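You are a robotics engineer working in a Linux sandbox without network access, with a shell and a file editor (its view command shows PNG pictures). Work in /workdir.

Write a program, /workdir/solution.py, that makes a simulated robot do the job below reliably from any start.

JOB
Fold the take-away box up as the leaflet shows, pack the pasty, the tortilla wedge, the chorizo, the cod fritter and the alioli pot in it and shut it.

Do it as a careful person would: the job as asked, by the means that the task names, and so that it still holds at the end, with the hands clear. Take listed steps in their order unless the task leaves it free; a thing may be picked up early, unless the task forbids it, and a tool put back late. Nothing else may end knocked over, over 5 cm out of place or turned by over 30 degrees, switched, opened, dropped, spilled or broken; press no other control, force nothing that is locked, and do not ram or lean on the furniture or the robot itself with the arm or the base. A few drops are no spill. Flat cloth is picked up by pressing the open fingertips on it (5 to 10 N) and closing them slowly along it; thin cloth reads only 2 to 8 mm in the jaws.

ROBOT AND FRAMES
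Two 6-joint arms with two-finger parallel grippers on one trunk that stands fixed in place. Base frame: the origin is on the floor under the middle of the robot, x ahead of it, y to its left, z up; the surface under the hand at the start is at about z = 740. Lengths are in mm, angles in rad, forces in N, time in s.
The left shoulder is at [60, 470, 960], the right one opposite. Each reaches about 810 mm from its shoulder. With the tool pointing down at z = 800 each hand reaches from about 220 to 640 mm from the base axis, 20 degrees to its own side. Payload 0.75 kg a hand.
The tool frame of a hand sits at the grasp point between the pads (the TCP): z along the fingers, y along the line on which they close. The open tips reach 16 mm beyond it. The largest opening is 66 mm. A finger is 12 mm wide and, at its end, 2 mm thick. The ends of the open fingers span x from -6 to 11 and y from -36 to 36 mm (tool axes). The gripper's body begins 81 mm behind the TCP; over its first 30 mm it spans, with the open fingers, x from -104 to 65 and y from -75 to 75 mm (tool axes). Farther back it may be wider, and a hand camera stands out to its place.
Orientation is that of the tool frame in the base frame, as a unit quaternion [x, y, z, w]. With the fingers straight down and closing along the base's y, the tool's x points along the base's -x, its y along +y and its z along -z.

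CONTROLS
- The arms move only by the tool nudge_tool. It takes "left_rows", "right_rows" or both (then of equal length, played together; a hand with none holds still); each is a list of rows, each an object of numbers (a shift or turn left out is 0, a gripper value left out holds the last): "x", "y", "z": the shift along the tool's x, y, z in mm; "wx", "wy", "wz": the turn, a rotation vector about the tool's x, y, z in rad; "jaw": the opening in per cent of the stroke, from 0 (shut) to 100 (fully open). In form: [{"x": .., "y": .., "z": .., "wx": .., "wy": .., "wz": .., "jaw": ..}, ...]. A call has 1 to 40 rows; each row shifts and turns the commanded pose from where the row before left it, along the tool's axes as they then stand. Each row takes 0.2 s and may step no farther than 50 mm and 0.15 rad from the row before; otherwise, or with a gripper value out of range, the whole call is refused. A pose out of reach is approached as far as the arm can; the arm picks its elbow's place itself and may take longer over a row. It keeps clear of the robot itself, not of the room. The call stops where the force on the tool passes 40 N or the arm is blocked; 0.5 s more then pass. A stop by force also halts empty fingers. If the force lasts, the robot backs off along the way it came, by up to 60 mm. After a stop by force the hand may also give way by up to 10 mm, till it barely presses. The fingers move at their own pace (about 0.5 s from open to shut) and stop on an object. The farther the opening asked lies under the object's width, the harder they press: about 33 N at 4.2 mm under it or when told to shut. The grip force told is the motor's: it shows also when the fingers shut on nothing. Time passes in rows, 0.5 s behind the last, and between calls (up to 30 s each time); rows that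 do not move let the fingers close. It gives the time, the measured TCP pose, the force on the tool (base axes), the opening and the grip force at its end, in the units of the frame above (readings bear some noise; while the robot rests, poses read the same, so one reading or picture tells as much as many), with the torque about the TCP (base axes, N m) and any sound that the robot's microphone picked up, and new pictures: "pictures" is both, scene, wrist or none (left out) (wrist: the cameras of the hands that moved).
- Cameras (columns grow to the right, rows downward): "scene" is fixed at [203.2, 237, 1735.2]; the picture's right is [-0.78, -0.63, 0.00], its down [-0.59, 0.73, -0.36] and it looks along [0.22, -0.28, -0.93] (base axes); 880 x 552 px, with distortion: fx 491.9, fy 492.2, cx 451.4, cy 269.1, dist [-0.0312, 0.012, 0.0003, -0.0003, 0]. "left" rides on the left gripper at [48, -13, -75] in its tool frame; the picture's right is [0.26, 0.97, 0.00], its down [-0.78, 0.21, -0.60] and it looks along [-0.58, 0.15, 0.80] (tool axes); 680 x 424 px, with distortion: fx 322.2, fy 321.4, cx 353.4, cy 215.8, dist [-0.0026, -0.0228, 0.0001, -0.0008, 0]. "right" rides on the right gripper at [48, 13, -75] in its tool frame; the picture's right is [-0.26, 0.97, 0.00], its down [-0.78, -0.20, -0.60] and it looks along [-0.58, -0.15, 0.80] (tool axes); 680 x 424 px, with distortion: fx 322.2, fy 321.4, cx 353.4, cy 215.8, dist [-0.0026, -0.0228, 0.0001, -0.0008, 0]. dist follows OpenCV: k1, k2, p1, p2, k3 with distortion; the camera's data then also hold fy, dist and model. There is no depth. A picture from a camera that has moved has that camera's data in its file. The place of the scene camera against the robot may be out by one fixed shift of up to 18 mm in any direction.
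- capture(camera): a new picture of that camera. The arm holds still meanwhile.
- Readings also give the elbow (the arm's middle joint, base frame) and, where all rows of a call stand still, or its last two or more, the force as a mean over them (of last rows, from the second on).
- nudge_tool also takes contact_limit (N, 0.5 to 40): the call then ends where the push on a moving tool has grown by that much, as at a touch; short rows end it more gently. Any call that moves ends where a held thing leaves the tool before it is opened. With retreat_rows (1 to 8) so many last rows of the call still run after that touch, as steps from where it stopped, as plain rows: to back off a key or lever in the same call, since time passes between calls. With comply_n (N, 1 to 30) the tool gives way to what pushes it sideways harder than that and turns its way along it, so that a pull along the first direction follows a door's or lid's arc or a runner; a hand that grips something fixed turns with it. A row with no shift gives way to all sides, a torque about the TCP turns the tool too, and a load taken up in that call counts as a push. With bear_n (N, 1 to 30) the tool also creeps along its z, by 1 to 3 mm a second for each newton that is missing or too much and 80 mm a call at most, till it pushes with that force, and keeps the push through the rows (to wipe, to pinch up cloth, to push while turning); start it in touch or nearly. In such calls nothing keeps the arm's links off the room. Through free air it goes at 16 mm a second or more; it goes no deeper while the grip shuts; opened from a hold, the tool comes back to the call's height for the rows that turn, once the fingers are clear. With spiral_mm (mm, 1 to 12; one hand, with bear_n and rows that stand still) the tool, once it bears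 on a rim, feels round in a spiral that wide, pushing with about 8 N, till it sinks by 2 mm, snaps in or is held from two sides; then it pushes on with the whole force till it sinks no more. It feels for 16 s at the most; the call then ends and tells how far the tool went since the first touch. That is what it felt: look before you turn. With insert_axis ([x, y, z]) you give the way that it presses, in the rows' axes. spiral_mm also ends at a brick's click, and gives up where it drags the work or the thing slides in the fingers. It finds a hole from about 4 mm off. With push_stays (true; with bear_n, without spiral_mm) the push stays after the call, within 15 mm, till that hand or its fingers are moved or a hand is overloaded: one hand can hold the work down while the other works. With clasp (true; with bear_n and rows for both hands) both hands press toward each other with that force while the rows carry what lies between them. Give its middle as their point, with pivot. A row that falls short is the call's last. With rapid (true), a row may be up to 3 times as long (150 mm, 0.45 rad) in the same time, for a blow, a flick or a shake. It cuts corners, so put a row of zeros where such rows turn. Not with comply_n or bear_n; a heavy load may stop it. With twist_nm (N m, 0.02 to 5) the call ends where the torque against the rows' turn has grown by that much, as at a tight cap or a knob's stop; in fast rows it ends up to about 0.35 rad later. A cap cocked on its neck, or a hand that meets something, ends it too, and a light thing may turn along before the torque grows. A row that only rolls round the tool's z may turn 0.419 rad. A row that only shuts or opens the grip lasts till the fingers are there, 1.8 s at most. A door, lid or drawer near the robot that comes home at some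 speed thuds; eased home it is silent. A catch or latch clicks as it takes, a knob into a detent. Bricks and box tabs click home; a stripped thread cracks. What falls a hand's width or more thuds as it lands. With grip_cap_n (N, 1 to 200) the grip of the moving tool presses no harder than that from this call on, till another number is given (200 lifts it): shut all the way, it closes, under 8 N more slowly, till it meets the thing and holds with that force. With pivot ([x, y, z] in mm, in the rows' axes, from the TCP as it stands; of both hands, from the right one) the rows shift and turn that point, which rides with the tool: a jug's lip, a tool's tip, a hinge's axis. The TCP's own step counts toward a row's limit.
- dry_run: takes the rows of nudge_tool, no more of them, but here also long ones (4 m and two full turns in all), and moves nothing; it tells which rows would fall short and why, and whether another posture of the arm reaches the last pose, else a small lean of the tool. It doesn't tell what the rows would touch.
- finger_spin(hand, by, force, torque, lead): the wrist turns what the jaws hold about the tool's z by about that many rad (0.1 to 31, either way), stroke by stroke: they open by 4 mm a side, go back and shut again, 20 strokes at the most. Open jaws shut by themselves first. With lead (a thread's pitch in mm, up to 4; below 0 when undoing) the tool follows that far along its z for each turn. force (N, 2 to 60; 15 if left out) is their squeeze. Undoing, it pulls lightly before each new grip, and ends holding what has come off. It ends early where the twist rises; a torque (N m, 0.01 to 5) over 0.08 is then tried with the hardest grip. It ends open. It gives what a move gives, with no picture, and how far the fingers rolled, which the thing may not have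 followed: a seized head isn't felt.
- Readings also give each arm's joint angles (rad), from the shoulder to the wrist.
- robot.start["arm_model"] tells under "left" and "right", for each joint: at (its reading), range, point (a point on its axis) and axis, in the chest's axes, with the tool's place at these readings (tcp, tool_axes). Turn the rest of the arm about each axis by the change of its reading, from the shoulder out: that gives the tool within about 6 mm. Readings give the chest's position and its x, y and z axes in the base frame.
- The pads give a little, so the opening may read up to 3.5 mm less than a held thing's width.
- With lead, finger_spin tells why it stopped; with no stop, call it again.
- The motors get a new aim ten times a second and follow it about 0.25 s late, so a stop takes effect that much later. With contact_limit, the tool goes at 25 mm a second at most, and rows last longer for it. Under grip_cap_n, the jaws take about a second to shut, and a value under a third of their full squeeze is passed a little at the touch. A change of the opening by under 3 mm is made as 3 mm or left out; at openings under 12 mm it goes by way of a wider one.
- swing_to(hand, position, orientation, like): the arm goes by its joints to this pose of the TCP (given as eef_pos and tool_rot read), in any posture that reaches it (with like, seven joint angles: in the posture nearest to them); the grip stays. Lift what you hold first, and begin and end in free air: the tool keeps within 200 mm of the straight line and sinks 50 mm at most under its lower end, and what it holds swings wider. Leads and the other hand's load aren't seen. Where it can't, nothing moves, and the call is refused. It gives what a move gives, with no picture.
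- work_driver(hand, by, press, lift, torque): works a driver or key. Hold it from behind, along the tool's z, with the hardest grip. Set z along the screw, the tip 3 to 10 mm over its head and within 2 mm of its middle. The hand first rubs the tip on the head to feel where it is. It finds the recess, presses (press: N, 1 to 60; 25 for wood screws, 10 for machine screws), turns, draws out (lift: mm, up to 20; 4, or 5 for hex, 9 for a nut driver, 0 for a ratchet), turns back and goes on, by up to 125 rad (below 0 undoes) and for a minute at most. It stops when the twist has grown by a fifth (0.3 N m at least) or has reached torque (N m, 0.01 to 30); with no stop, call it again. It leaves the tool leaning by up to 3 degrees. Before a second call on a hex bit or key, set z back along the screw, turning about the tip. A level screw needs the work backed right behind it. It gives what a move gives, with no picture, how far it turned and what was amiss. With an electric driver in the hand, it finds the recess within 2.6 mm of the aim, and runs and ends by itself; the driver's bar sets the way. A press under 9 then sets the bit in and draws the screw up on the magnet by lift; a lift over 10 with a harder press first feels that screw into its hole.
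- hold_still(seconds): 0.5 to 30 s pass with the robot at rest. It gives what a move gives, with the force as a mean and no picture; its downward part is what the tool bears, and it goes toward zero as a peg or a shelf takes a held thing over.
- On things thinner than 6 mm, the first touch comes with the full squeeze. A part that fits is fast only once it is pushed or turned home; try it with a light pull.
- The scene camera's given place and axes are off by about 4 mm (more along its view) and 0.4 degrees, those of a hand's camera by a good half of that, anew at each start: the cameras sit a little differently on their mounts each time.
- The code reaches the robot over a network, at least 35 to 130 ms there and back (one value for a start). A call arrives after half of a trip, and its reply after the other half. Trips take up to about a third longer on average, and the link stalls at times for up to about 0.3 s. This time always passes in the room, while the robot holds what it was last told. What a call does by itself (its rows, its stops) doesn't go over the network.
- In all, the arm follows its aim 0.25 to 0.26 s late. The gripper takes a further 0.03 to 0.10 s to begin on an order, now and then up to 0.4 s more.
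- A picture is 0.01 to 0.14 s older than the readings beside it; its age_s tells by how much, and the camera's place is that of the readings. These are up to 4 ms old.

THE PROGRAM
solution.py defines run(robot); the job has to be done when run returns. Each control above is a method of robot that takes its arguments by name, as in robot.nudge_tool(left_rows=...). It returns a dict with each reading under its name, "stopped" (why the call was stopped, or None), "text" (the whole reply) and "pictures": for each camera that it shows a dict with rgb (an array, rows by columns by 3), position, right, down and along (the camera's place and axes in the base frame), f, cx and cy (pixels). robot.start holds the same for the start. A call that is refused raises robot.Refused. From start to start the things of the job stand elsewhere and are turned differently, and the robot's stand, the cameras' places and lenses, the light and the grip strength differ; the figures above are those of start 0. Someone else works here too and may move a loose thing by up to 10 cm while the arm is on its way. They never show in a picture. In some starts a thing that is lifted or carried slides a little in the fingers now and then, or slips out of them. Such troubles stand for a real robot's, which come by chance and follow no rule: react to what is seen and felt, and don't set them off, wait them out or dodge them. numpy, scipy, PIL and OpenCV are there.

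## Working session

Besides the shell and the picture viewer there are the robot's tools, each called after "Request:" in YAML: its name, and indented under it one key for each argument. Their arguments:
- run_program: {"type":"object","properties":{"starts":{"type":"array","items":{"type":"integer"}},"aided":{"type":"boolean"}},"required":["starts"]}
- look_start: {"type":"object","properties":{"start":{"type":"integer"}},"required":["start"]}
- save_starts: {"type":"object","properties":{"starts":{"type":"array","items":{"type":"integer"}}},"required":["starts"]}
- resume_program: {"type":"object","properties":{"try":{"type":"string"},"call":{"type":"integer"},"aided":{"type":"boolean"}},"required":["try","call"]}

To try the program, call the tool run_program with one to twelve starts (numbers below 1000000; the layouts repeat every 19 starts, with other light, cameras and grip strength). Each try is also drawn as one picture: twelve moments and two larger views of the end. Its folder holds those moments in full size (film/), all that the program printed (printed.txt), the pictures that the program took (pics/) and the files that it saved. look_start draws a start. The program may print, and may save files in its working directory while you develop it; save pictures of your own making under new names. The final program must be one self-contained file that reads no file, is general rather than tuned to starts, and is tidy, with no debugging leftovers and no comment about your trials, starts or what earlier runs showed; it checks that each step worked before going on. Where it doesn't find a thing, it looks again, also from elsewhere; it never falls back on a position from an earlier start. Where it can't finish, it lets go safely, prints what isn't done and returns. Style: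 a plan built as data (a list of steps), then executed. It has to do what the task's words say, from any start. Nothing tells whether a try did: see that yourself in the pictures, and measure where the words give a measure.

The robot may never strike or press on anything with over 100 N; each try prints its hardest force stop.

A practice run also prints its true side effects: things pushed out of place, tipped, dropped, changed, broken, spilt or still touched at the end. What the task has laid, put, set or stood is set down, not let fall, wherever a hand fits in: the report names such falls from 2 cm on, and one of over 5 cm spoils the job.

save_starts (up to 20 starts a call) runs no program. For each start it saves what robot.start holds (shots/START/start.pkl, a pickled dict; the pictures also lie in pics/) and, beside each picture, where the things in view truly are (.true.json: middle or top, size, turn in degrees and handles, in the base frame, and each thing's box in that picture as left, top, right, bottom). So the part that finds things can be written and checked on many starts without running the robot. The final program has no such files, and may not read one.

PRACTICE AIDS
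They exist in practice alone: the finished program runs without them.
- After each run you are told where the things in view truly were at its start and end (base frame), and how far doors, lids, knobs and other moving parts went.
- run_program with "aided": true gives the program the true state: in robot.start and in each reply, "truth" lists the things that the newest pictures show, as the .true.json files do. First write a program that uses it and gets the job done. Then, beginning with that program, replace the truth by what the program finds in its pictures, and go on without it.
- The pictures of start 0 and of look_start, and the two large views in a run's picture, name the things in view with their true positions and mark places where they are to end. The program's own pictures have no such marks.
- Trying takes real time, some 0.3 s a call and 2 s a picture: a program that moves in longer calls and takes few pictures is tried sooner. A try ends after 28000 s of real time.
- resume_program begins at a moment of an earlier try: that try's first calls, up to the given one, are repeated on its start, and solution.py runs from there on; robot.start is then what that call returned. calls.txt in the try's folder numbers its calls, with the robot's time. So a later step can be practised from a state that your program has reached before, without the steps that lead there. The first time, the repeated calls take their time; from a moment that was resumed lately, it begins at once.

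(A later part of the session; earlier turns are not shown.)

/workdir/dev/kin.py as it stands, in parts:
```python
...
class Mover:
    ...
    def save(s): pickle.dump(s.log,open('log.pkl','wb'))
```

View /workdir/runs/119_start506/film.png

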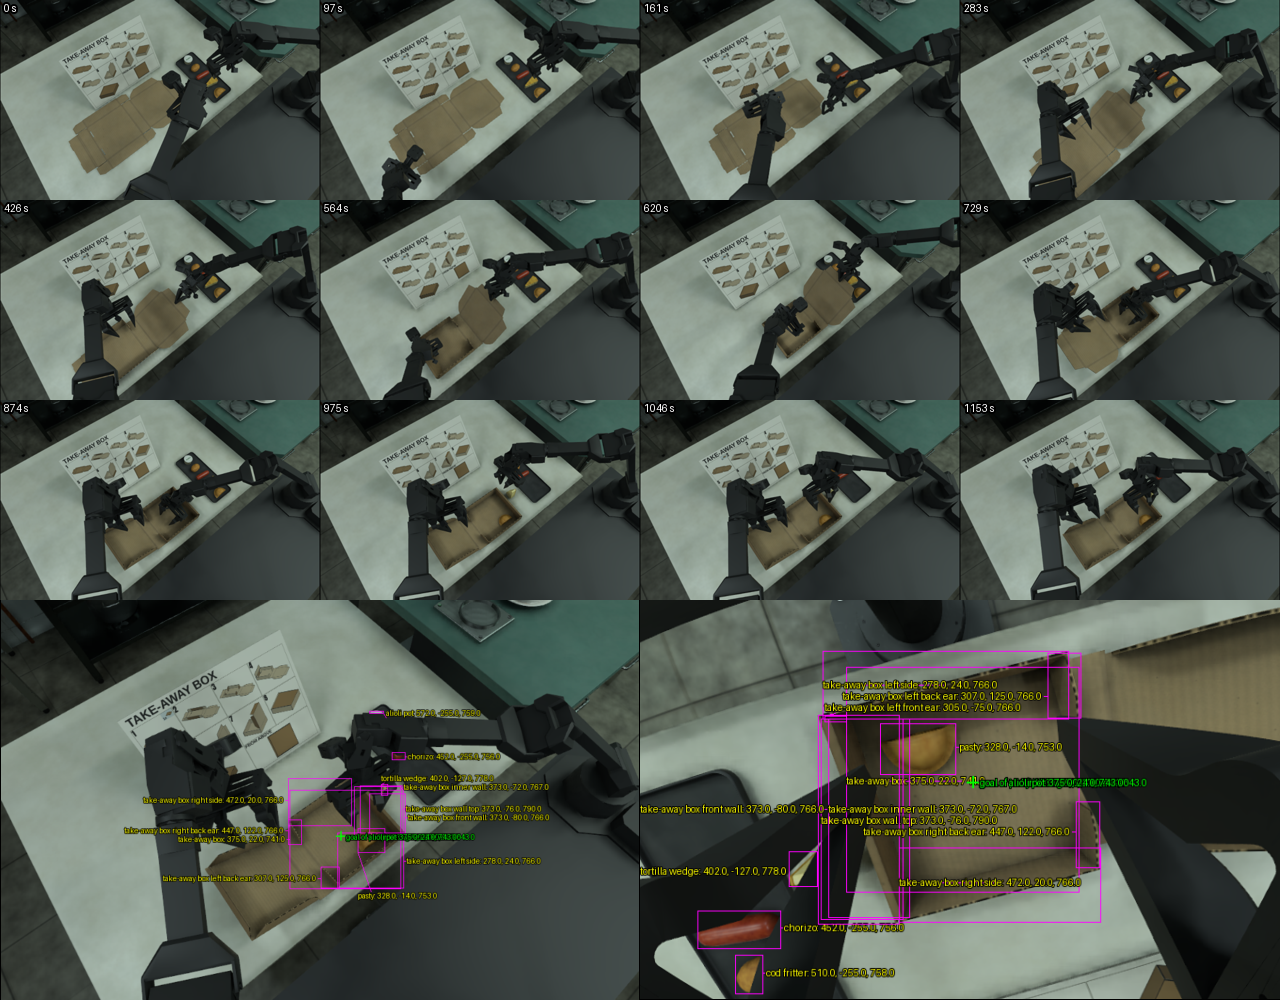

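```bash
cd /workdir && ls runs/119_start506/pics | grep right.png | tail -40 | tr '\n' ' '; echo; tail -90 runs/119_start506/calls.txt | cut -c1-170 | head -40; cat dev/pack.py
```

```text
062_right.png 066_right.png 069_right.png 071_right.png 073_right.png 076_right.png 078_right.png 081_right.png 328_right.png 332_right.png 334_right.png 344_right.png 346_right.png 350_right.png 352_right.png 375_right.png 377_right.png 379_right.png 381_right.png 383_right.png 396_right.png 398_right.png 400_right.png 402_right.png 404_right.png 417_right.png 419_right.png 421_right.png 423_right.png 425_right.png 438_right.png 440_right.png 442_right.png 444_right.png 446_right.png 459_right.png 461_right.png 463_right.png 465_right.png 467_right.png 
353 999.7 s nudge_tool
354 1000.9 s nudge_tool
355 1002.5 s nudge_tool
356 1003.4 s swing_to
357 1004.4 s nudge_tool
358 1005.4 s nudge_tool
359 1006.6 s nudge_tool
360 1008.4 s nudge_tool
361 1009.2 s nudge_tool
362 1016.9 s nudge_tool
363 1017.7 s nudge_tool
364 1019.7 s nudge_tool
365 1020.5 s nudge_tool
366 1023.4 s nudge_tool
367 1024.2 s nudge_tool
368 1027.0 s nudge_tool
369 1028.0 s nudge_tool
370 1032.9 s nudge_tool
371 1033.7 s nudge_tool
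372 1034.7 s swing_to
373 1035.7 s nudge_tool
374 1036.7 s nudge_tool
375 1037.9 s nudge_tool
376 1039.5 s nudge_tool
377 1040.3 s swing_to
378 1041.3 s nudge_tool
379 1042.3 s nudge_tool
380 1043.6 s nudge_tool
381 1045.4 s nudge_tool
382 1046.2 s nudge_tool
383 1053.8 s nudge_tool
384 1054.6 s nudge_tool
385 1056.6 s nudge_tool
386 1057.4 s nudge_tool
387 1060.4 s nudge_tool
388 1061.2 s nudge_tool
389 1063.9 s nudge_tool
390 1064.7 s nudge_tool
391 1069.8 s nudge_tool
392 1070.6 s nudge_tool


# ---------------------------------------------------------------- packing

TRAY_FLOOR = TABLE + 4
LIFT = 58  # takes a food over the walls of the box


class Food(NamedTuple):
    length: float
    width: float
    hue: float  # from 0 for red to 1 for yellow
    widest: tuple  # the heights between which it has about its full outline
    hold: float  # the height of the fingertips that take it
    slot: tuple  # its place on the floor of the box


POT = "alioli pot"
FOODS = {"pasty": Food(72, 39, 0.59, (3, 9), 2, (45, 35)),
         "tortilla wedge": Food(79, 40, 0.68, (19, 26), 5, (-44, 34)),
         "chorizo": Food(80, 27, 0.2, (8, 17), 5, (2, 12)),
         "cod fritter": Food(56, 41, 0.52, (10, 19), 5, (-43, -50)),
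         POT: Food(49, 49, None, (31, 31), 12, (42, -51))}


class Spot(NamedTuple):
    """Where a food stands, and the bearing of its length in degrees."""
    point: np.ndarray
    bearing: float


def top_view(view, image, middle, reach, height):
    """The image laid out on a level plane, a millimetre to a cell."""
    span = np.arange(-reach, reach + 1.0)
    points = np.stack(np.meshgrid(span + middle[0], span + middle[1], [TRAY_FLOOR + height]), -1)[:, :, 0]
    return sample(image, view.project(points))


def find_pot(view, middle, reach):
    """The pot is known by the green word on its white lid."""
    green, light, kind = (top_view(view, image, middle, reach, FOODS[POT].widest[1])
                          for image in (view.colour[..., 1] - view.colour[..., 0], view.light, view.kind))
    stroke = np.ones((13, 13), np.uint8)
    paper = cv2.morphologyEx(light, cv2.MORPH_CLOSE, stroke) + 0.05
    ink = np.maximum(cv2.morphologyEx(np.maximum(green, 0), cv2.MORPH_TOPHAT, stroke) / paper - 0.015, 0) * (light < 0.85 * paper)
    r = np.hypot(*np.mgrid[-29:30, -29:30])
    disc, ring, lid, beyond = (band / band.sum() for band in (r < 19, abs(r - 21) < 1.3, abs(r - 22.5) < 2, abs(r - 27) < 2))
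    score = cv2.filter2D(ink, -1, disc - ring) * (cv2.filter2D((kind < -0.5).astype(np.float32), -1, ring) > 0.93)
    note('pot score %.4f' % score.max())
    if score.max() < 0.0015:
        return None
    rim = np.where(score > 0.7 * score.max(), cv2.filter2D(paper, -1, lid - beyond), -1)
    return Spot(vec(*(np.unravel_index(rim.argmax(), rim.shape)[::-1] + middle[:2] - reach), TRAY_FLOOR), 90)


def vividness(view):
    """Over 0.25 for food and mostly under 0.2 for card. Sheen pales a food's tint, but its red stays as far above its blue."""
    return np.maximum(view.tint, 0.62 * cv2.GaussianBlur(view.colour[..., 0] - view.colour[..., 2], (0, 0), 1.0))


def food_mask(view, name, middle, reach):
    """Where, on the level plane, the picture shows food at all the heights at which this one is widest."""
    coloured = ((vividness(view) > 0.2) & (cv2.GaussianBlur(view.colour[..., 0], (0, 0), 1.0) > 0.25)).astype(np.float32)
    return np.all([top_view(view, coloured, middle, reach, height) > 0.5 for height in FOODS[name].widest], 0)


def patches(mask, alike):
    """The cells of each patch in the mask. Of one that is too large for a food, also its parts that are alike in hue."""
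    mask = cv2.morphologyEx(mask.astype(np.uint8), cv2.MORPH_OPEN, np.ones((5, 5)))
    whole = cv2.connectedComponents(mask)[1]
    large = np.isin(whole, np.flatnonzero(np.bincount(whole.ravel()) > 2800)) & (whole > 0)
    depth = distance_transform_edt(binary_fill_holes(large & alike))
    cores = cv2.morphologyEx((depth > 9).astype(np.uint8), cv2.MORPH_OPEN, np.ones((3, 3)))
    parted = cv2.connectedComponents(cores)[1].astype(np.uint16)
    for level in np.repeat(np.arange(9, -1, -1), 7):  # the cores grow out again, so that they meet at the necks
        parted = np.where((parted == 0) & (depth > level), cv2.dilate(parted, np.ones((3, 3))), parted)
    found = [np.argwhere(labels == label)[:, ::-1] for labels in (whole, parted) for label in range(1, labels.max() + 1)]
    return [cells for cells in found if len(cells) >= 600]


def find_food(view, name, middle, reach, taken=()):
    """The spot of this food within reach of the middle, known by its colour and size, or None. Others stand where taken."""
    if name == POT:
        return find_pot(view, middle, reach)
    red, green, blue = cv2.split(cv2.GaussianBlur(view.colour, (0, 0), 1.0))
    hues, vivid = (top_view(view, image, middle, reach, FOODS[name].widest[1])
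                   for image in ((green - blue) / np.maximum(red - blue, 0.05), vividness(view)))
    best, least = None, 14
    for cells in patches(food_mask(view, name, middle, reach), np.abs(hues - FOODS[name].hue) < 0.25):
        across, along = np.linalg.eigh(np.cov(cells.T))[1].T
        length, width, hue = np.ptp(cells @ along), np.ptp(cells @ across), np.median(hues[cells[:, 1], cells[:, 0]])
        dull = max(0.255 - np.median(vivid[cells[:, 1], cells[:, 0]]), 0) / 0.011  # as card is
        costs = {other: ((length - food.length) / 5) ** 2 + ((width - food.width) / 4) ** 2 + ((hue - food.hue) / 0.06) ** 2
                 + dull ** 2 for other, food in FOODS.items() if other != POT}
        note('blob', round(length), round(width), round(hue, 2), min(costs, key=costs.get), round(min(costs.values())), end='; ')
        waist = cells[np.abs((cells - cells.mean(0)) @ along) < 5] @ across
        offset = along * (cells @ along).mean() + across * (waist.min() + waist.max()) / 2 - reach
        if any(np.linalg.norm(middle[:2] + offset - point[:2]) < 20 for point in taken):
            continue
        if costs[name] < least and (min(costs, key=costs.get) == name or np.linalg.norm(offset) < 12):
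            best = Spot(vec(*(middle[:2] + offset), TRAY_FLOOR), np.degrees(np.arctan2(along[1], along[0])) % 180)
            least = costs[name]
    return best


def seek(bench, names):
    """Looks for these foods with the right hand's camera: first where they were or beside the blank, then farther round."""
    known = [bench.foods[name].point for name in names if name in bench.foods]
    middle = np.mean(known, 0) if known else vec(bench.edge + 210, -240, TABLE)
    wanted = list(names)
    packed = [spot.point for name, spot in bench.foods.items() if name not in names and is_packed(bench.box, spot)]
    for shift in ((0, 0, 0), (60, -50, 0), (-60, 50, 0), (0, 150, 0), (0, 280, 0)):
        target = middle + shift
        bench.watch(bench.right, target, 310, 180, 74)
        view = bench.views(bench.right)[0]
        for name in list(wanted):
            spot = find_food(view, name, target, 210, packed)
            if spot:
                bench.foods[name] = spot; tell(name, spot)
                wanted.remove(name)
        if not wanted:
            return
    raise Trouble(f"the {wanted[0]} is not to be seen")


def find_tray(bench):
    seek(bench, list(FOODS))
    bench.tray = np.median([spot.point[1] for spot in bench.foods.values()]) + 68
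    park(bench, bench.right)


def slot_of(box, name):
    return Spot(box.place((*FOODS[name].slot, CARD)), (box.yaw + 90) % 180)


def is_packed(box, spot):
    return np.abs((spot.point - box.p) @ box.R)[:2].max() < 80


class Style(NamedTuple):
    """How a food is held: the jaws one way round or the other, leaning along it, and turned at the tray and at the box."""
    flip: float
    lean: float
    turns: tuple

    def pose(self, spots, share, height, gap=None):
        """The fingertips across the food, so high above its foot, when it has come this share of the way."""
        point = (1 - share) * spots[0].point + share * spots[1].point
        bearing = np.interp(share, (0, 1), [spot.bearing + more for spot, more in zip(spots, self.turns)])
        return Pose(point + height * EZ, hand(bearing - 90 + self.flip, self.lean, bearing), gap=gap)


def best_style(bench, name, spots):
    """The way to hold this food that suits the arm best, all along from the one spot to the other, or None."""
    arm, food, walls = bench.right, FOODS[name], bench.box.distances(but="floor")

    def merit(style):
        carried = [style.pose(spots, share, food.hold + LIFT) for share in np.linspace(0, 1, 9)]
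        ends = [style.pose(spots, share, food.hold) for share in (0, 1)]
        ease = min(bench.ease(arm, ends[:1] + carried + ends[1:]), 1)
        for pose in ends if ease > -np.inf else ():
            points, sizes = arm.balls(arm.posture(pose), food.width + 6)
            ease = min(ease, 0.7 + (walls(points) - sizes).min() / 12)
        return ease - style.lean / 100

    turns = itertools.product((-90, -75, -105), (0, 20, 45, -20, -45, -90)) if name == POT else ((0, 0), (180, 0), (-180, 0))
    style = max(itertools.starmap(Style, itertools.product((0, 180), (0, 10, 18, 25, 32), turns)), key=merit); note(style, merit(style))
    return style if merit(style) > (0.3 if is_packed(bench.box, spots[0]) else -0.5) else None


def pack(bench, name):
    """Takes one food with a light grip and sets it down in its place in the box."""
    arm, food = bench.right, FOODS[name]
    put_back(bench)
    seek(bench, [name])
    spots = [bench.foods[name], slot_of(bench.box, name)]
    style, low, high = best_style(bench, name, spots), food.hold - 1.5 * min(bench.grasps[name], 3), food.hold + LIFT
    if is_packed(bench.box, spots[0]) and (style is None or np.linalg.norm(spots[0].point - spots[1].point) < 18):
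        return  # it has slipped into the box, and is best left where it lies

    def at(share, height, gap=None):
        if style is None:
            raise Trouble(f"the {name} is out of reach")
        return style.pose(spots, share, height, gap)

    def overlooking(share, height=high + 5, gap=OPEN):
        return at(share, height, gap)._replace(local=fingertip(0, 0) - 15 * EX)

    bench.travel(arm, overlooking(0), bench.box)
    spots[1] = slot_of(bench.look(), name)
    if is_astray(bench):
        raise Trouble("the box has been moved")
    for _ in range(3):
        before, seen = spots[0], find_food(bench.views(arm)[0], name, spots[0].point, 90)
        if seen is None:
            raise Trouble(f"the {name} is no longer there")
        turned = (seen.bearing - before.bearing + 90) % 180 - 90
        spots[0] = bench.foods[name] = Spot(seen.point, before.bearing + turned); tell(name, seen)
        if np.linalg.norm(seen.point - before.point) < 8:
            break
        style = best_style(bench, name, spots)
        bench.travel(arm, overlooking(0), bench.box)
    bench.line(arm, [overlooking(0, FOOD_TOP - TRAY_FLOOR + 7, min(food.width + 13, OPEN))], step=10)
    seen = find_food(bench.views(arm)[0], name, spots[0].point, 50); note('  close', name, seen and seen.point - spots[0].point)
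    if seen is None or np.linalg.norm(seen.point - spots[0].point) > 10:  # a fingertip would come down on it
        raise Trouble(f"the {name} is no longer under the hand")
    bench.line(arm, [at(0, low + 10)], step=10)
    bench.line(arm, [at(0, low)] * 2, step=4); say('down', arm)
    bench.line(arm, [at(0, low, 0)] * 10, grip_cap_n=4); say('shut', arm)
    bench.grasps[name] += 1
    held = arm.gap
    if not 0.45 * food.width < held < food.width + 6:
        raise Trouble(f"the {name} is not in the hand")
    bench.way_down = [at(0, high), at(0, low)]
    bench.line(arm, [at(0, high)], step=10); say('lifted', arm)
    bench.line(arm, [at(share, high) for share in np.linspace(0, 1, 9)[1:]], step=15); say('over', arm)
    bench.check_stayed(bench.views(bench.left, "both"))
    if arm.gap < 0.4 * food.width:
        raise Trouble(f"the {name} has left the hand")
    bench.foods[name], bench.way_down = spots[1], []
    bench.line(arm, [at(1, low + 10)], step=10, loose=True)
    bench.line(arm, [at(1, low + 1)] * 2, step=3, loose=True); say('set', arm)
    bench.line(arm, [at(1, low + 1, arm.gap + 12)] * 4 + [at(1, high), overlooking(1)], step=10, grip_cap_n=200); say('free', arm)
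    view = bench.views(arm)[0]
    seen = find_food(view, name, spots[1].point, 90)
    if seen and is_packed(bench.box, seen):
        bench.foods[name] = seen; tell(name, seen)
    elif name == POT or food_mask(view, name, spots[1].point, 6).mean() < 0.6:
        raise Trouble(f"the {name} is not to be seen in the box")
```

```bash
cd /workdir && python3 -c "
from PIL import Image
import glob
fs=['344','346','350','352','375','377','379','381','383']
W=Image.new('RGB',(680*3,424*3))
for i,f in enumerate(fs):
    W.paste(Image.open(f'runs/119_start506/pics/{f}_right.png'),((i%3)*680,(i//3)*424))
W.save('/tmp/m506.png')
"; ls runs/119_start506/pics | grep scene.png | tail -8; ls runs/119_start506/film
```

```text
331_scene.png
340_scene.png
349_scene.png
373_scene.png
394_scene.png
415_scene.png
436_scene.png
457_scene.png
00_0s.png
01_97s.png
02_161s.png
03_283s.png
04_426s.png
05_564s.png
06_620s.png
07_729s.png
08_874s.png
09_975s.png
10_1046s.png
11_1153s.png
```

View /tmp/m506.png

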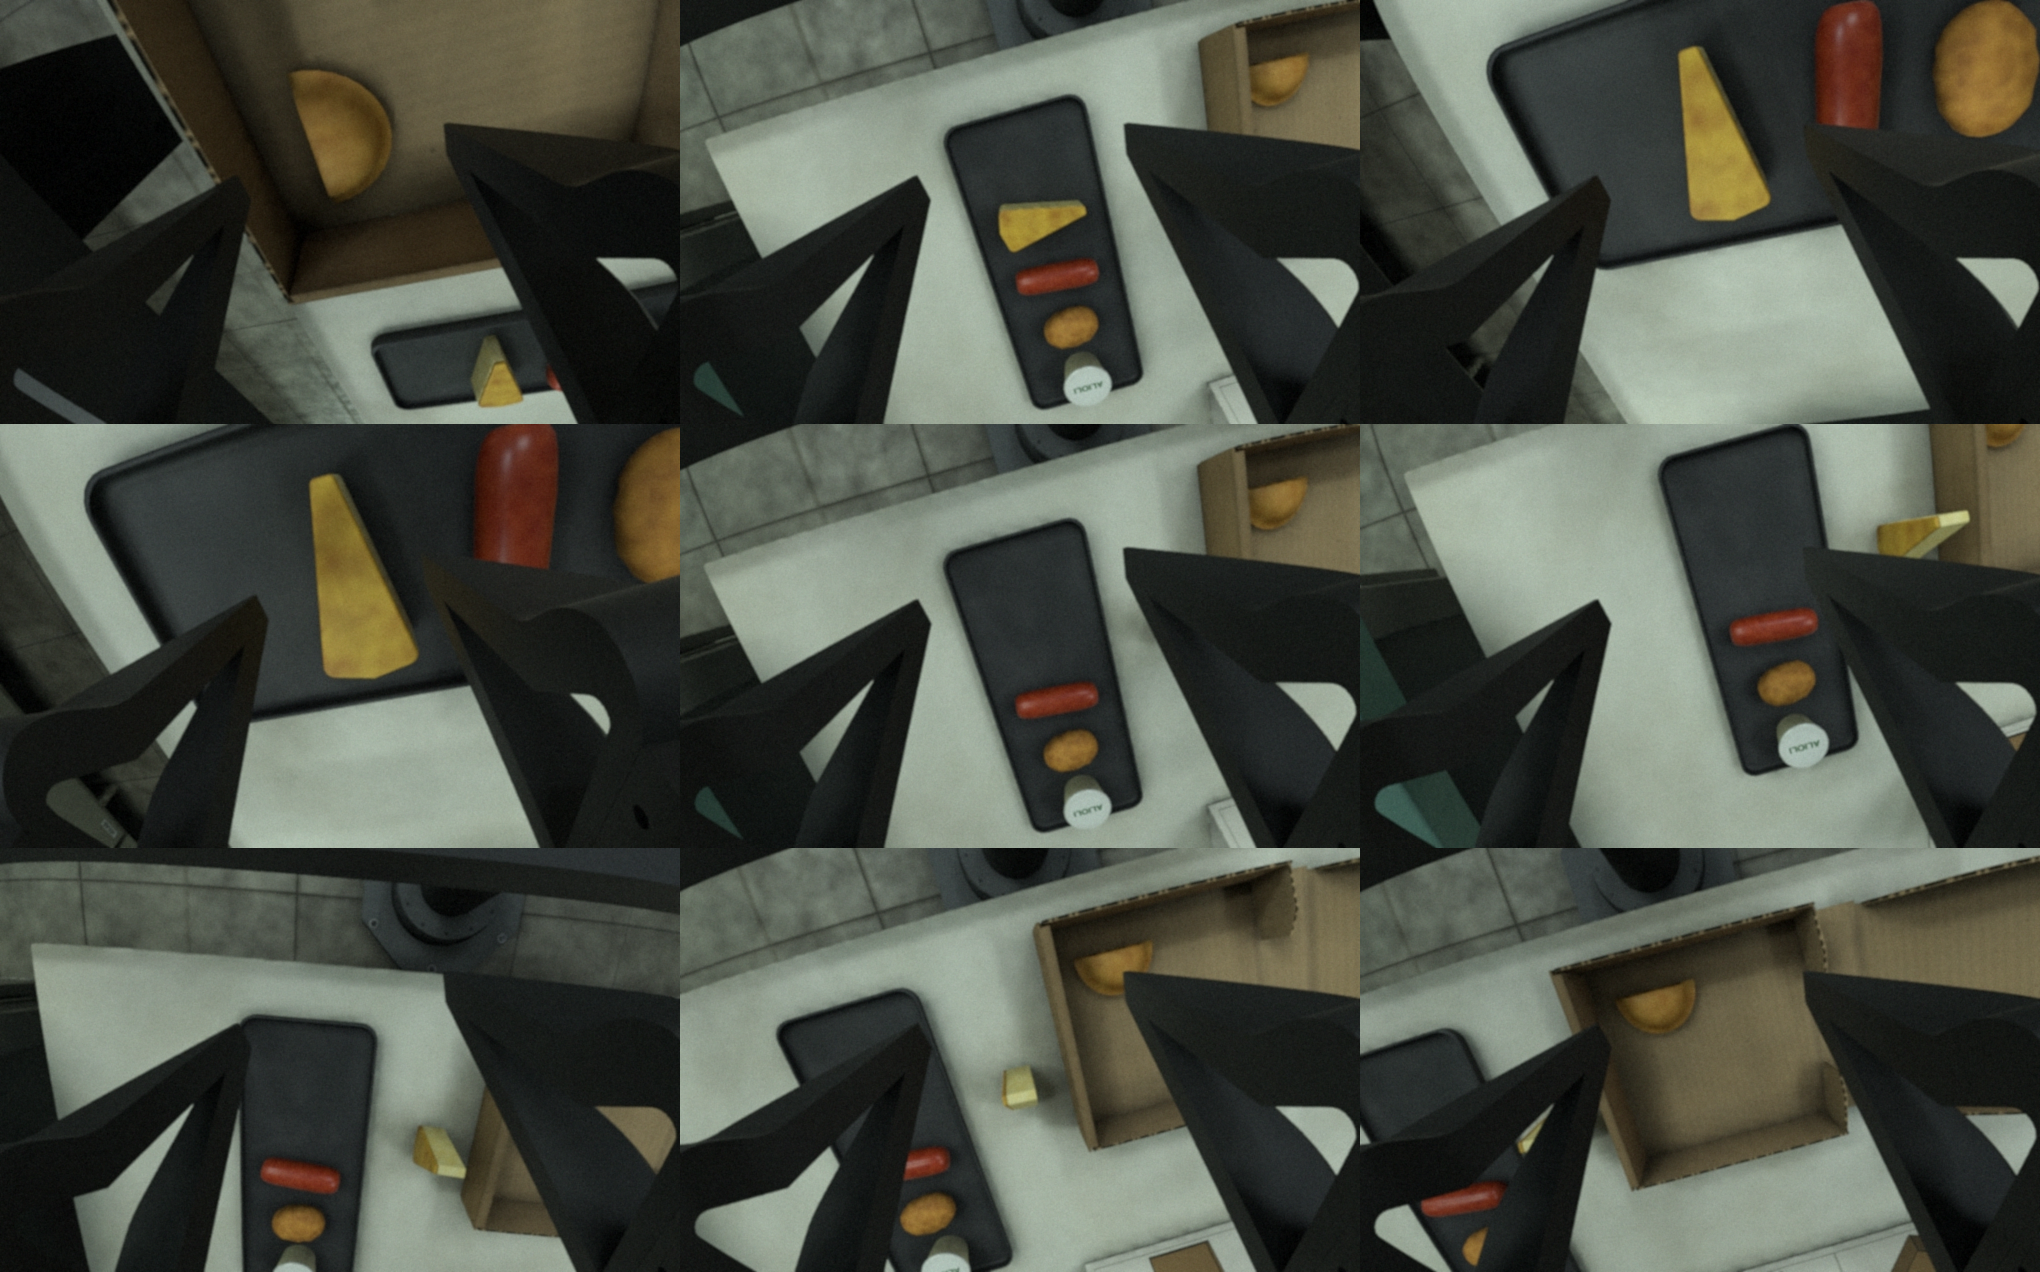

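```bash
cd /workdir
cat b.sh lg.sh; cat dev/plan.py; cat dev/e24.py; ls dev
```

```text
#!/bin/bash
# ./b.sh [RUN STEP] ; UNTIL=step
cd /workdir/dev; cat arm.py ctl.py box.py see.py bench.py fold.py lid.py pack.py close.py plan.py dbg.py > ../solution.py
echo "RESUME=('$1','$2'); UNTIL='$UNTIL'" >> ../solution.py
if [ -n "$1" ]; then python3 -c "
import pickle; m=pickle.load(open('/workdir/runs/$1/marks.pkl','rb')); k=[n for n in m if '$2' in n][0]; print(k,'call',pickle.loads(m[k])['n'])"; fi
#!/bin/bash
# lg.sh RUN FROM [LINES] [WIDTH]
sed -n "/== .*$2/,\$p" runs/$1/log.txt | grep -v "^blob\|^pot score" | sed "s/box \[/[/; s/y-36[0-9]/y0/; s/np.float64//g" | python3 dev/flt.py "$5" | head -${3:-20} | cut -c1-${4:-170}


# ---------------------------------------------------------------- the plan

class Step(NamedTuple):
    """What to do, with what, between which angles the creases then have to be seen, and what else to check on the box."""
    name: str
    do: Callable
    given: tuple = ()
    folds: dict = {}
    check: Callable = None


def ear_step(where, end):
    panel, x, y = f"{where} {end} ear", 1 if where == "far" else -1, 1 if end == "front" else -1
    return Step(f"fold in the {panel}", fold_ear, (panel, x, y), {panel: (70, 110)})


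def wing_steps(wing, sign):
    return [Step(f"fold the {wing}", fold_wing, (wing, sign), {wing: (58, 110)}),
            Step(f"press the crease of the {wing}", nip_wing, (wing, sign), {wing: (84, 110)})]


PLAN = [
    Step("find the blank", find_blank),
    Step("gauge the left arm", gauge, ("left", (130, -230), 12)),
    Step("gauge the right arm", gauge, ("right", (-170, -370), 10)),
    Step("find the food", find_tray),
    Step("take hold of the flap", hold_flap),
    Step("fold up the near side", fold_side, (Grip("near side", (-123, 0), 15, 1), (425, 320), 144.5), {"near side": (74, 100)}),
    Step("fold up the far side", fold_side, (Grip("far side", (124, 40), 205, 1), (350, 335), -96.5), {"far side": (74, 100)}),
    ear_step("far", "back"), ear_step("far", "front"), ear_step("near", "front"), ear_step("near", "back"),
    Step("crease the front wall", crease_front, (), {"front": (15, 60), "rim": (50, 100)}),
    Step("roll the front wall over the ears", roll_over, (), {"front": (82, 100), "near side": (74, 100), "far side": (74, 100)}),
    Step("click the tabs into their slots", latch, (), {"front": (85, 95)}),
    Step("fold up the back wall", raise_back, (), {"back": (10, 45), "lid": (10, 45)}),
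    Step("turn the box toward the food", turn_round),
    *wing_steps("near wing", -1), *wing_steps("far wing", 1),
    Step("fold the flap", fold_flap, (), {"flap": (65, 95)}),
    Step("draw the box near", draw_near),
    *(Step(f"pack the {name}", pack, (name,)) for name in FOODS),
    Step("shut the box", shut, (), dict.fromkeys(("back", "lid", "flap"), (70, 110)), check_lid),
]


def let_go(bench, arm):
    """Opens the hand and draws it back as far as it will go."""
    with suppress(Trouble):
        bench.anchor(arm)
    here = Pose(*arm.pose(), np.zeros(3), min(arm.gap + 25, OPEN))
    for back, up in ((0, 0), (0, 0), (20, 0), (45, 15), (60, 40)):
        with suppress(Trouble):
            bench.line(arm, [here.drawn_back(back).raised(up)] * 2, step=12, loose=True, grip_cap_n=200)


def back_off(bench, keep_flap):
    """Frees the hands after a mishap; the right one first sets down what it holds."""
    let_go(bench, bench.left)
    if bench.way_down and bench.right.gap > 0.8:
        with suppress(Trouble):
            bench.line(bench.right, bench.way_down, step=12, loose=True)
    if not (keep_flap and has_card(bench.right)):
        bench.way_down = []
        let_go(bench, bench.right)


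def attempt(bench, step):
    """Does a step and checks it, and tries again after a mishap. Gives the last trouble, or None."""
    trouble = None
    for _ in range(6):
        try:
            if trouble:
                back_off(bench, keep_flap=True)
                if bench.box:
                    bench.look(*step.folds)
            step.do(bench, *step.given)
            folds = bench.look(*step.folds).folds if step.folds else {}
            for panel, (least, most) in step.folds.items():
                if not least <= folds[panel] <= most:
                    raise Trouble(f"the {panel} stands at {folds[panel]:.0f} degrees")
            if step.check:
                step.check(bench.box)
            return None
        except (Trouble, ValueError) as error:  # a ValueError comes of a picture with nothing to measure
            trouble = str(error); note('TROUBLE', trouble)
            print(f"Trying to {step.name}: {trouble}.")
    return trouble


def run(robot):
    bench = Bench(robot)
    for number, step in enumerate(PLAN):
        trouble = attempt(bench, step)
        if trouble:
            back_off(bench, keep_flap=False)
            print(f"Gave up, as {trouble}. Not done: {', '.join(left.name for left in PLAN[number:])}.")
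            return
    print("The box is folded, packed and shut.")
def run(robot):
    spy=G['spy']=Spy(robot); r=robot.start
    spy.start=pickle.load(open('/workdir/shots/0/start.pkl','rb')); bench=G['bench']=Bench(spy)
    restore(bench,pickle.load(open('/workdir/runs/108_start320/marks.pkl','rb'))['pack the tortilla wedge']); bench.reply=r
    name='tortilla wedge'; arm=bench.right
    def displace(dx,dy,dyaw):
        old=bench.box; park(bench,arm)
        take_by_side(bench,[old.lying(old.p[0]+dx*t,old.p[1]+dy*t,old.yaw+dyaw*t) for t in np.linspace(0,1,8)]); bench.look(); bench.box=old
    try:
        seek(bench,[name]); spots=[bench.foods[name],Spot(vec(365,-258,744),bench.foods[name].bearing+20)]; st=Style(180,10,(0,0))
        bench.travel(arm,st.pose(spots,0,70,53),bench.box); bench.line(arm,[st.pose(spots,0,5)]*2,step=8); bench.line(arm,[st.pose(spots,0,5,0)]*10,grip_cap_n=4)
        bench.line(arm,[st.pose(spots,0,25),st.pose(spots,1,25),st.pose(spots,1,15)],step=8,loose=True); bench.line(arm,[st.pose(spots,1,15,48)]*4+[st.pose(spots,1,80)],grip_cap_n=200,loose=True); bench.grasps[name]=1
        for step,move in zip(PLAN[-5:],(None,(0,95,16),None,(70,30,-10),(10,70,-14))):
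            note('==',step.name)
            if move: displace(*move)
            if attempt(bench,step): print('GAVE UP'); break
            if step.given==(name,): print([(t['centre'],t['tilt']) for n,k,r in spy.log[:14] for t in r.get('truth',[]) if name in t['name']][-1])
        else: print('ALL DONE')
    except Exception: print(traceback.format_exc()[-400:])
    finally: open('log.txt','w').write(''.join(LOG)); pickle.dump(spy.log,open('log.pkl','wb'))
arm.py
bench.py
box.py
cal.py
cal1.pkl
cal1.py
cal2.py
cal3.py
close.py
ctl.py
dbg.py
e1.py
e10.py
e11.py
e12.py
e2.py
e20.py
e21.py
e22.py
e23.py
e24.py
e3.py
e4.py
e5.py
e6.py
e7.py
e8.py
e9.py
e_cal.py
e_servo.py
e_shape.py
errs.pkl
f1.py
f2.py
f3.py
f4.py
fake.py
flt.py
fold.py
fold_old.py
fs.py
g1.py
g2.py
g3.py
g4.py
jw.py
kin.py
lg.py
lid.py
mont.py
moves.py
mv2.py
old
pack.py
pk.py
plan.py
raw.py
ro.py
ro2.py
rp.py
s1.py
s2.py
s3.py
s4.py
s5.py
s6.py
see.py
servo.py
servo2.py
shp.py
srch.py
t1.py
tips.py
v1.py
v10.py
v11.py
v12.py
v2.py
v3.py
v4.py
v5.py
v6.py
v7.py
v8.py
v9.py
w1.py
w10.py
w11.py
w2.py
w3.py
w4.py
w5.py
w6.py
w7.py
w8.py
w9.py
```

```bash
cd /workdir && cat dev/bench.py
```

```text
class Bench(Rig):
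    """The robot with all that it has found out about the table and the box."""

    def __init__(self, robot):
        super().__init__(robot)
        self.scene = camera_place(robot.start["pictures"]["scene"])
        self.white = {"scene": table_colour(robot.start["pictures"]["scene"])}  # how each camera shows the table
        self.vantage = 330, 90, 90  # distance, bearing and slope from which the left hand looks at the box
        self.box = None
        self.edge = None  # x of the table's near edge
        self.way_down = []  # the poses by which the right hand can set down what it holds
        self.foods = {}  # where each was last seen
        self.grasps = Counter()  # how often each has been taken

    def views(self, arm, pictures="wrist"):
        taken = self.call("nudge_tool", **{arm.side + "_rows": [{}]}, pictures=pictures)["pictures"]
        self.white.setdefault(arm.side, table_colour(taken[arm.side]))  # a hand's first look is at the blank on the table
        places = {arm.side: arm.camera(), "scene": self.scene}
        return [View(taken[camera], place, self.white[camera]) for camera, place in places.items() if camera in taken]

    def viewpoints(self, arm, target, distance, bearing, slope, room=40):
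        """The poses, with room around them, in which the hand's camera looks at the target from this side."""
        lens, view = arm.lens()
        along = -rz(rad(bearing)) @ vec(np.cos(rad(slope)), 0, np.sin(rad(slope)))
        poses = [Pose(target - distance * along, axes(along, rz(rad(roll)) @ EX) @ view.T, lens, OPEN) for roll in range(5, 360, 20)]
        measure = self.clearance(arm, OPEN, self.box)
        return [pose for pose in poses if self.ease(arm, [pose]) > 0.7 and measure([arm.posture(pose)])[0] > room]

    def watch(self, arm, target, distance, bearing, slope):
        """Takes the hand's camera there, or as near as may be, with the picture's length along the table."""
        for more, aside, flatter in itertools.product((0, 40, -40), (0, 45, -45, 90, -90, 180), (0, 12, 24)):
            poses = self.viewpoints(arm, target, distance + more, bearing + aside, slope - flatter)
            if poses:
                pose = max(poses, key=lambda pose: abs((pose.axes @ arm.lens()[1])[1, 0])
                           - 0.2 * np.abs(arm.posture(pose) - arm.aim).max())
                return self.travel(arm, pose, self.box)
        raise Trouble(f"the {arm.side} hand finds no place to look from")

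    def look(self, *changed):
        """Measures the box anew; changed names the creases that may lie anywhere."""
        middle = (2 * self.box.p + self.box.place((0, -246, 0), "lid")) / 3
        for vantage in (self.vantage, (380, 135, 65), (400, 70, 55)):
            self.watch(self.left, middle, *vantage)
            views = self.views(self.left, "both")
            for lost in (False, True):
                spreads = {**dict.fromkeys(self.box.folds, 7 if lost else 2), **dict.fromkeys(changed, 10)}
                box = fit_box(views, search(views, self.box, 140) if lost else self.box, spreads)
                for panel in changed:
                    box = fit_box(views, scan_fold(views, box, panel), spreads)
                borne, belied = np.sum([agreement(view, box) for view in views], 0)
                report(self, box, borne, belied, views)
                if borne > 80 and belied < 0.12 * borne:
                    self.box = box
                    return box
        raise Trouble("the box can't be made out")

    def overview(self):
        return View(self.robot.capture(camera="scene")["pictures"]["scene"], self.scene, self.white["scene"])

    def approach(self, arm, pose):
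        """Takes the hand to a pose beside the box, and makes sure that the box has stayed meanwhile."""
        self.travel(arm, pose, self.box)
        self.check_stayed([self.overview()])

    def check_stayed(self, views):
        borne, belied = np.sum([agreement(view, self.box) for view in views], 0); note(f'  approach {borne}/{belied}')
        if belied > 12 + 0.3 * borne:
            raise Trouble("the box has been moved")

    def press(self, arm, pose, force):
        """Sets the fingertips down from above on the card at this pose, and presses."""
        self.approach(arm, pose.raised(72))
        self.line(arm, [pose.raised(8)], step=15)
        self.line(arm, [pose, pose._replace(push=-force * EZ)], step=3)

    def lift_off(self, arm):
        here = Pose(*arm.pose(arm.aim), np.zeros(3))
        self.line(arm, [here.raised(height) for height in (0, 8, 85)], step=15)


def table_edge(view):
    """The x at which the bright table begins."""
    xs = np.arange(130.0, 380, 2)
    points = np.stack(np.meshgrid(xs, np.arange(-200.0, 550, 10), [TABLE]), -1)[:, :, 0]
    profile = np.percentile(sample(view.light, view.project(points)), 75, axis=0)
    return xs[2 + np.argmax(profile[4:] - profile[:-4])]


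def find_blank(bench):
    """Finds the flat blank in the scene picture, with the arms drawn aside if they hide too much of it."""
    for arm in bench.arms.values():
        bench.anchor(arm)
    for arm in (None, bench.left, bench.right):
        if arm:
            park(bench, arm)
        view = bench.overview()
        box = fit_box([view], search([view], Box(vec(470, 250, TABLE), np.eye(3)), 220), {})
        borne, belied = agreement(fit_camera(view, box, 12, 0.007)[0], box)
        if borne > 110 and belied < 0.1 * borne:
            bench.box, bench.edge = box, table_edge(view)
            bench.far = max(bench.far, box.p[0] + 175)
            return
    raise Trouble("the blank is not to be seen")


def park(bench, arm):
    bench.travel(arm, Pose(vec(380, np.sign(arm.shoulder[1]) * 420, 960), hand(90), gap=OPEN), bench.box)


def gauge(bench, side, stretch, count):
    """Learns how the arm truly stands against its readings, from pictures of the flat blank in many postures."""
    arm, first = bench.arms[side], side == "left"
    if not first:
        bench.look()
    blank = bench.box
    poses = [pose for y, x in zip(np.linspace(*stretch, 4), (-50, 50, -50, 50))
             for distance, bearing, slope in [(270, 0, 90)] + [(210, b, s) for b in range(0, 360, 45) for s in (70, 48)]
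             for pose in bench.viewpoints(arm, blank.place((x, y, 0)), distance, bearing, slope, room=60)]
    postures = np.array([arm.posture(pose) for pose in poses]) * (2, 1, 1, 1, 2, 0.7)
    chosen = [int(np.argmax([pose.point[2] for pose in poses]))]
    while len(chosen) < count:
        apart = np.linalg.norm(postures[:, None] - postures[chosen], axis=2).min(1)
        chosen.append(int(np.argmax(apart - 0.4 * np.linalg.norm(postures - postures.mean(0), axis=1))))
    sights, misfit = [], np.inf
    for index in chosen[:1] + sorted(chosen[1:], key=lambda k: postures[k, 5]):
        bench.travel(arm, poses[index], bench.box)
        view, edges = fit_camera(bench.views(arm)[0], bench.box, 12, 0.04)
        borne, belied = agreement(view, bench.box)
        note(f'{borne}/{belied}', end=' ')
        if borne > 40 and belied < 0.1 * borne:
            sights.append((arm.q, view, edges))
            arm.errors, bench.box, misfit = fit_arm(arm, sights, blank, 1 if first else 0.01)
    note('\n   misfit %.2f' % misfit, np.round(arm.errors[:6] * 1000), arm.errors[6:12])
    if len(sights) < 0.7 * count or misfit > 3:
        bench.box = blank
        bench.look()
        raise Trouble("the pictures don't agree")
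    if first:
        park(bench, arm)
        bench.scene = fit_camera(bench.overview(), bench.box, 12, 0.007)[0].place
        bench.edge += bench.box.p[0] - blank.p[0]
```

```bash
cd /workdir && cat dev/ctl.py dev/dbg.py
```

```text
STAND = vec(-400, -900, 0), vec(170, 900, 833)
FOOD_TOP = TABLE + 37


class Rig:
    """The robot: moves its arms and takes its pictures."""

    def __init__(self, robot):
        self.robot = robot
        self.arms = {side: Arm(side, robot.start) for side in ("left", "right")}
        self.left, self.right = self.arms.values()
        self.reply, self.clicks = robot.start, 0
        self.far = 590.0  # the table is known to be free up to this x, and the leaflet behind it leans back
        self.tray = -80.0  # the food stands to the right of this y

    def call(self, name, **arguments):
        try:
            self.reply = getattr(self.robot, name)(**arguments)
        except self.robot.Refused as refusal:
            raise Trouble(f"the robot refuses: {refusal}") from None
        self.clicks += str(self.reply.get("heard")).count("click")
        for arm in self.arms.values():
            arm.read(self.reply)
        return self.reply

    def anchor(self, arm):
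        """Gives the arm an absolute command where it stands, so that the rows have a known origin."""
        q = arm.q - sum(arm.lag(arm.q)) / 2
        p, R = arm.forward(q)
        like = np.insert(q * arm.signs, 2, 0.0)
        self.call("swing_to", hand=arm.side, position=p.tolist(), like=like.tolist(),
                  orientation=Rotation.from_matrix(R).as_quat().tolist())
        arm.take_command(q)

    def play(self, paths, loose=False, **options):
        """Runs each arm along its path of (joint readings, point that pushes, push, opening).

        With loose, it is no mishap that the card slips from between the fingers.
        """
        first, last = 0, len(next(iter(paths.values())))
        while first < last:
            rows, marks = {arm: [] for arm in paths}, []
            while first < last and len(marks) < 37:
                commands = {arm: arm.plan(*path[first][:3]) for arm, path in paths.items()}
                sizes = [np.linalg.norm(arm.step(command), axis=1) / (47, 0.14) for arm, command in commands.items()]
                count = int(np.max(sizes)) + 1
                for arm, command in commands.items():
                    rows[arm] += [arm.row(q, paths[arm][first][3]) for q in np.linspace(arm.command, command, count + 1)[1:]]
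                marks += [first] * count
                first += 1
            reply = self.call("nudge_tool", **{arm.side + "_rows": rows[arm] for arm in paths}, **options)
            stop = reply["stopped"] or next((reply[key] for key in reply if "out of reach" in key), None)
            if not stop:
                continue
            idle = {arm: [(arm.aim, arm.pushed_at, arm.push, None)] * 2 for arm in self.arms.values() if arm not in paths}
            for arm in self.arms.values():  # a stop drops the commands of both arms
                self.anchor(arm)
            if idle:
                self.play(idle, loose=True)
            if not (loose and "left the tool" in stop):
                raise Trouble(stop)
            row = re.search(r"row (\d+)", stop)
            first = marks[min(int(row[1]), len(marks)) - 1 if row else 0]

    def together(self, moves, step=20.0, **options):
        """Moves each tool straight through its poses, in step with the other."""
        paths = {arm: [] for arm in moves}
        now = {arm: (*arm.pose(arm.aim), arm.push) for arm in moves}
        for poses in zip(*moves.values()):
            count = 1
            for (p, R, before), (target, Q, local, _, push) in zip(now.values(), poses):
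                count = max(count, np.linalg.norm(target - p - R @ local) / step, np.linalg.norm(push - before) / 7,
                            np.linalg.norm(turn_vector(R.T @ Q)) * max(150 / step, 9))
            count = int(np.ceil(count))
            for arm, (target, Q, local, gap, push) in zip(moves, poses):
                p, R, before = now[arm]
                start, swing = p + R @ local, turn_vector(R.T @ Q)
                for t in np.arange(1, count + 1) / count:
                    S, point, force = R @ turn(swing * t), start + (target - start) * t, before + (push - before) * t
                    q = arm.reach(point - S @ local, S)
                    paths[arm].append((q, point, force, gap))
                now[arm] = target - Q @ local, Q, push
        self.play(paths, **options)

    def line(self, arm, poses, **options):
        self.together({arm: poses}, **options)

    def clearance(self, arm, gap, box, fingers=True):
        """A function that tells, for a list of postures, how far the arm keeps from all that is known to be there."""
        other = self.right if arm is self.left else self.left
        middles, radii = other.balls(other.q, other.gap)
        card = box.distances() if box else None

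        def measure(postures):
            points, sizes = map(np.concatenate, zip(*(arm.balls(q, gap) for q in postures)))
            behind = np.maximum(self.far - points[:, 0] + 0.36 * (points[:, 2] - TABLE), self.tray - points[:, 1])
            rooms = [points[:, 2] - TABLE, behind * 0.94,
                     block_distance(points, *STAND), block_distance(points, vec(200, -450, 0), vec(700, self.tray, FOOD_TOP)),
                     (np.linalg.norm(points[:, None] - middles, axis=2) - radii).min(1),
                     block_distance(points, arm.shoulder - 130 * EZ, arm.shoulder + 30 * EZ) - 100]
            room = np.min(rooms + ([card(points)] if card else []), 0) - sizes
            return room.reshape(len(postures), -1)[:, 0 if fingers else 8:].min(1)

        return measure

    def ease(self, arm, poses):
        """How far these poses keep from the arm's limits and from obstacles: 1 is ample, and under 0 won't do."""
        path = [arm.posture(pose) for pose in poses]
        if any(q is None for q in path):
            return -np.inf
        q = np.array(path)
        limits = np.minimum(q - JOINT_RANGE[:, 0], JOINT_RANGE[:, 1] - q).min()
        return min(limits / 0.2, (q[:, 2].min() - 0.35) / 0.2, (q[:, 4].min() - 0.15) / 0.3,
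                   (0.8 - np.abs(np.diff(q, axis=0)).max(initial=0)) / 0.3, self.clearance(arm, 30, None, False)(q).min() / 20)

    def travel(self, arm, pose, box):
        """Goes through free air, joint by joint evenly, and by way of other postures where something is in the way."""
        start, goal = arm.aim, arm.reach(pose.point - pose.axes @ pose.local, pose.axes)
        measure = self.clearance(arm, max(arm.gap, pose.gap or 0), box)
        ends = measure([start, goal])

        def postures(vias):
            corners, path = [start, *vias, goal], []
            for a, b in zip(corners, corners[1:]):
                count = int(np.ceil(max(np.abs(b - a)[:3].sum() / 0.07, np.abs(b - a)[3:].sum() / 0.1, 1)))
                path += list(np.linspace(a, b, count + 1)[1:])
            return path

        def shortfall(path):
            rows = np.arange(1, len(path) + 1)
            wanted = np.minimum(np.minimum(ends[0] - 2 + 2 * rows, ends[1] - 2 + 2 * (len(path) - rows)), 35)
            return (wanted - measure(path)).max()

        def drawn(q):
            p, R = arm.pose(q)
            ways = [arm.solve(p + up * EZ - back * R[:, 2], R) for up, back in ((50, 0), (110, 0), (0, 60), (170, 0))]
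            return [way for way in ways if way is not None] + [q - lift * vec(0, 1, 0, 0, 0, 0) for lift in (0.2, 0.4)]

        firsts, lasts = drawn(start), drawn(goal)
        routes = [[]] + [[q] for q in firsts + lasts] + [[a, b] for a in firsts for b in lasts]
        routes += [[a, (a + b) / 2 - vec(0, lift, 0, 0, 0, 0), b] for a in firsts for b in lasts for lift in (0.25, 0.5)]
        best, least = None, np.inf
        for path in sorted(map(postures, routes), key=len):
            short = shortfall(path) if np.min(path, 0)[1] > -1.2 else np.inf
            if short < least:
                best, least = path, short
            if least <= 0:
                break
        if least > 25:
            raise Trouble(f"the {arm.side} hand finds no free way")
        self.play({arm: [(q, None, np.zeros(3), pose.gap) for q in best]})
        note(f'  [short {arm.shortfall():.0f}]' if arm.shortfall() > 6 else '', end='')
        if arm.shortfall() > 12:  # an overloaded arm drops its command even where no call is stopped
            self.anchor(arm)
            self.play({arm: [(goal, None, np.zeros(3), pose.gap)] * 2})

import pickle, os, time, traceback
np.set_printoptions(precision=1,suppress=True,linewidth=200)
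LONG={'right side':'near side','left side':'far side','right front ear':'near front ear','left front ear':'far front ear','right back ear':'near back ear','left back ear':'far back ear','front wall':'front','wall top':'rim','inner wall':'liner','back wall':'back','lid':'lid','right lid wing':'near wing','left lid wing':'far wing','lid flap':'flap'}
def short(n): return n if ' ' not in n else ''.join(w[0] for w in n.split())
G={}; LOG=[]
def note(*a,end='\n'): LOG.append(' '.join(map(str,a))+end)
class Spy:
    """Logs each call; keeps the latest truth."""
    def __init__(s,robot):
        s.r=robot; s.start=robot.start; s.Refused=robot.Refused; s.log=[]; s.ang={}; s.n=0; s.box=None; s.things={}; s.see(robot.start)
    def see(s,r):
        s.fresh={}
        for t in r.get('truth',[]):
            s.things[t['name']]=t
            if t['name']=='take-away box': s.box=t
            if 'now' in t and t['name'][14:] in LONG: s.ang[LONG[t['name'][14:]]]=s.fresh[LONG[t['name'][14:]]]=t['now']
        if r.get('heard'): note('   HEARD',r['heard'])
        if r.get('stopped'): note('   STOP #%d'%s.n,r['stopped'][:110])
    def __getattr__(s,name):
        def f(**k):
            r=getattr(s.r,name)(**k); s.n+=1; s.see(r); s.t=r.get('t',0); s.log.append((name,k,{a:b for a,b in r.items() if a!='pictures'})); return r
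        return f
    def state(s): return (f"#{s.n} box {[int(x) for x in s.box['centre']]} y{s.box['yaw']-180:.0f} t{s.box['tilt']:.0f} " if s.box else f'#{s.n} ')+' '.join(f"{short(k)}={v:.0f}" for k,v in s.fresh.items() if abs(v)>1.9)
def say(tag,arm=None):
    spy,b=G['spy'],G['bench']; arm=arm or b.left
    note(' ',tag,spy.state(),'| gap',arm.gap,'F',np.round(b.reply[arm.side+"_wrist_force"]).astype(int),'gf %.0f'%b.reply[arm.side+'_gripper_force'],'err',np.round(arm.pose()[0]-arm.pose(arm.aim)[0]).astype(int))
def report(bench,box,borne,belied,views):
    spy=G['spy']; t=spy.box; G.setdefault('looks',[]).append((spy.n,bench.box.p,bench.box.R,bench.box.folds,box.p,box.R,box.folds,[v.place for v in views],dict(spy.fresh),t))
    note(f'  look #{spy.n} {borne}/{belied}',box.p[:2],'%.1f'%box.yaw,('d %s %.1f'%(box.p[:2]-t['centre'][:2],np.degrees(wrap(rad(box.yaw-t['yaw']+180))))) if t else '',' '.join(f'{short(k)}={v:.0f}'+(f'({spy.fresh[k]:.0f})' if k in spy.fresh else '') for k,v in box.folds.items()))
def tell(name,spot):
    t=G['spy'].things.get(name); note('  food',name,spot.point[:2],'%.0f'%spot.bearing,('d %s %.0f z %.0f'%(spot.point[:2]-t['centre'][:2],(spot.bearing-t['yaw']+90)%180-90,t['centre'][2])) if t else '')
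def snapshot(bench):
    return pickle.dumps(dict(n=G['spy'].n,arms={k:a.__dict__ for k,a in bench.arms.items()},box=bench.box and (bench.box.p,bench.box.R,bench.box.folds),rest=[tuple(p) for p in bench.way_down],foods={k:tuple(v) for k,v in bench.foods.items()},other={k:v for k,v in bench.__dict__.items() if k not in('robot','arms','left','right','reply','box','way_down','foods')}))
def restore(bench,blob):
    d=pickle.loads(blob); G['spy'].n=d['n']; bench.__dict__.update(d['other'])
    for k,a in d['arms'].items(): bench.arms[k].__dict__.update(a)
    bench.box=d['box'] and Box(*d['box']); bench.way_down=[Pose(*p) for p in d['rest']] if isinstance(d['rest'],list) else []; bench.foods={k:Spot(*v) for k,v in d['foods'].items()}
def run(robot):
    spy=G['spy']=Spy(robot); first=0; marks={}; t0=time.time(); done=[]
    if RESUME[0]:
        spy.start=pickle.load(open('/workdir/shots/0/start.pkl','rb')); bench=G['bench']=Bench(spy)
        marks=pickle.load(open(f'/workdir/runs/{RESUME[0]}/marks.pkl','rb')); first=[s.name for s in PLAN].index([n for n in marks if RESUME[1] in n][0]); restore(bench,marks[PLAN[first].name])
        marks={k:v for k,v in marks.items() if pickle.loads(v)['n']<=spy.n}
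    else: bench=G['bench']=Bench(spy)
    try:
        for step in PLAN[first:]:
            marks[step.name]=snapshot(bench); note(f'== {step.name} #{spy.n} t={getattr(spy,"t",0) if "t" in spy.__dict__ else 0:.0f} real={time.time()-t0:.0f}'); k=len(LOG)
            trouble=attempt(bench,step); again=sum('TROUBLE' in l for l in LOG[k:])
            if again: print(step.name,'|',*[l[8:70].strip()+';' for l in LOG[k:] if l.startswith('TROUBLE')])
            if trouble: back_off(bench,False); print('GAVE UP'); break
            if UNTIL and UNTIL in step.name: break
        else: print('ALL DONE')
    except SystemExit: pass
    except Exception: print(traceback.format_exc()[-700:])
    finally:
        print('real %.0f s'%(time.time()-t0))
        open('log.txt','w').write(''.join(LOG)); pickle.dump(spy.log,open('log.pkl','wb')); pickle.dump(marks,open('marks.pkl','wb')); pickle.dump(G.get('looks'),open('looks.pkl','wb'))
```

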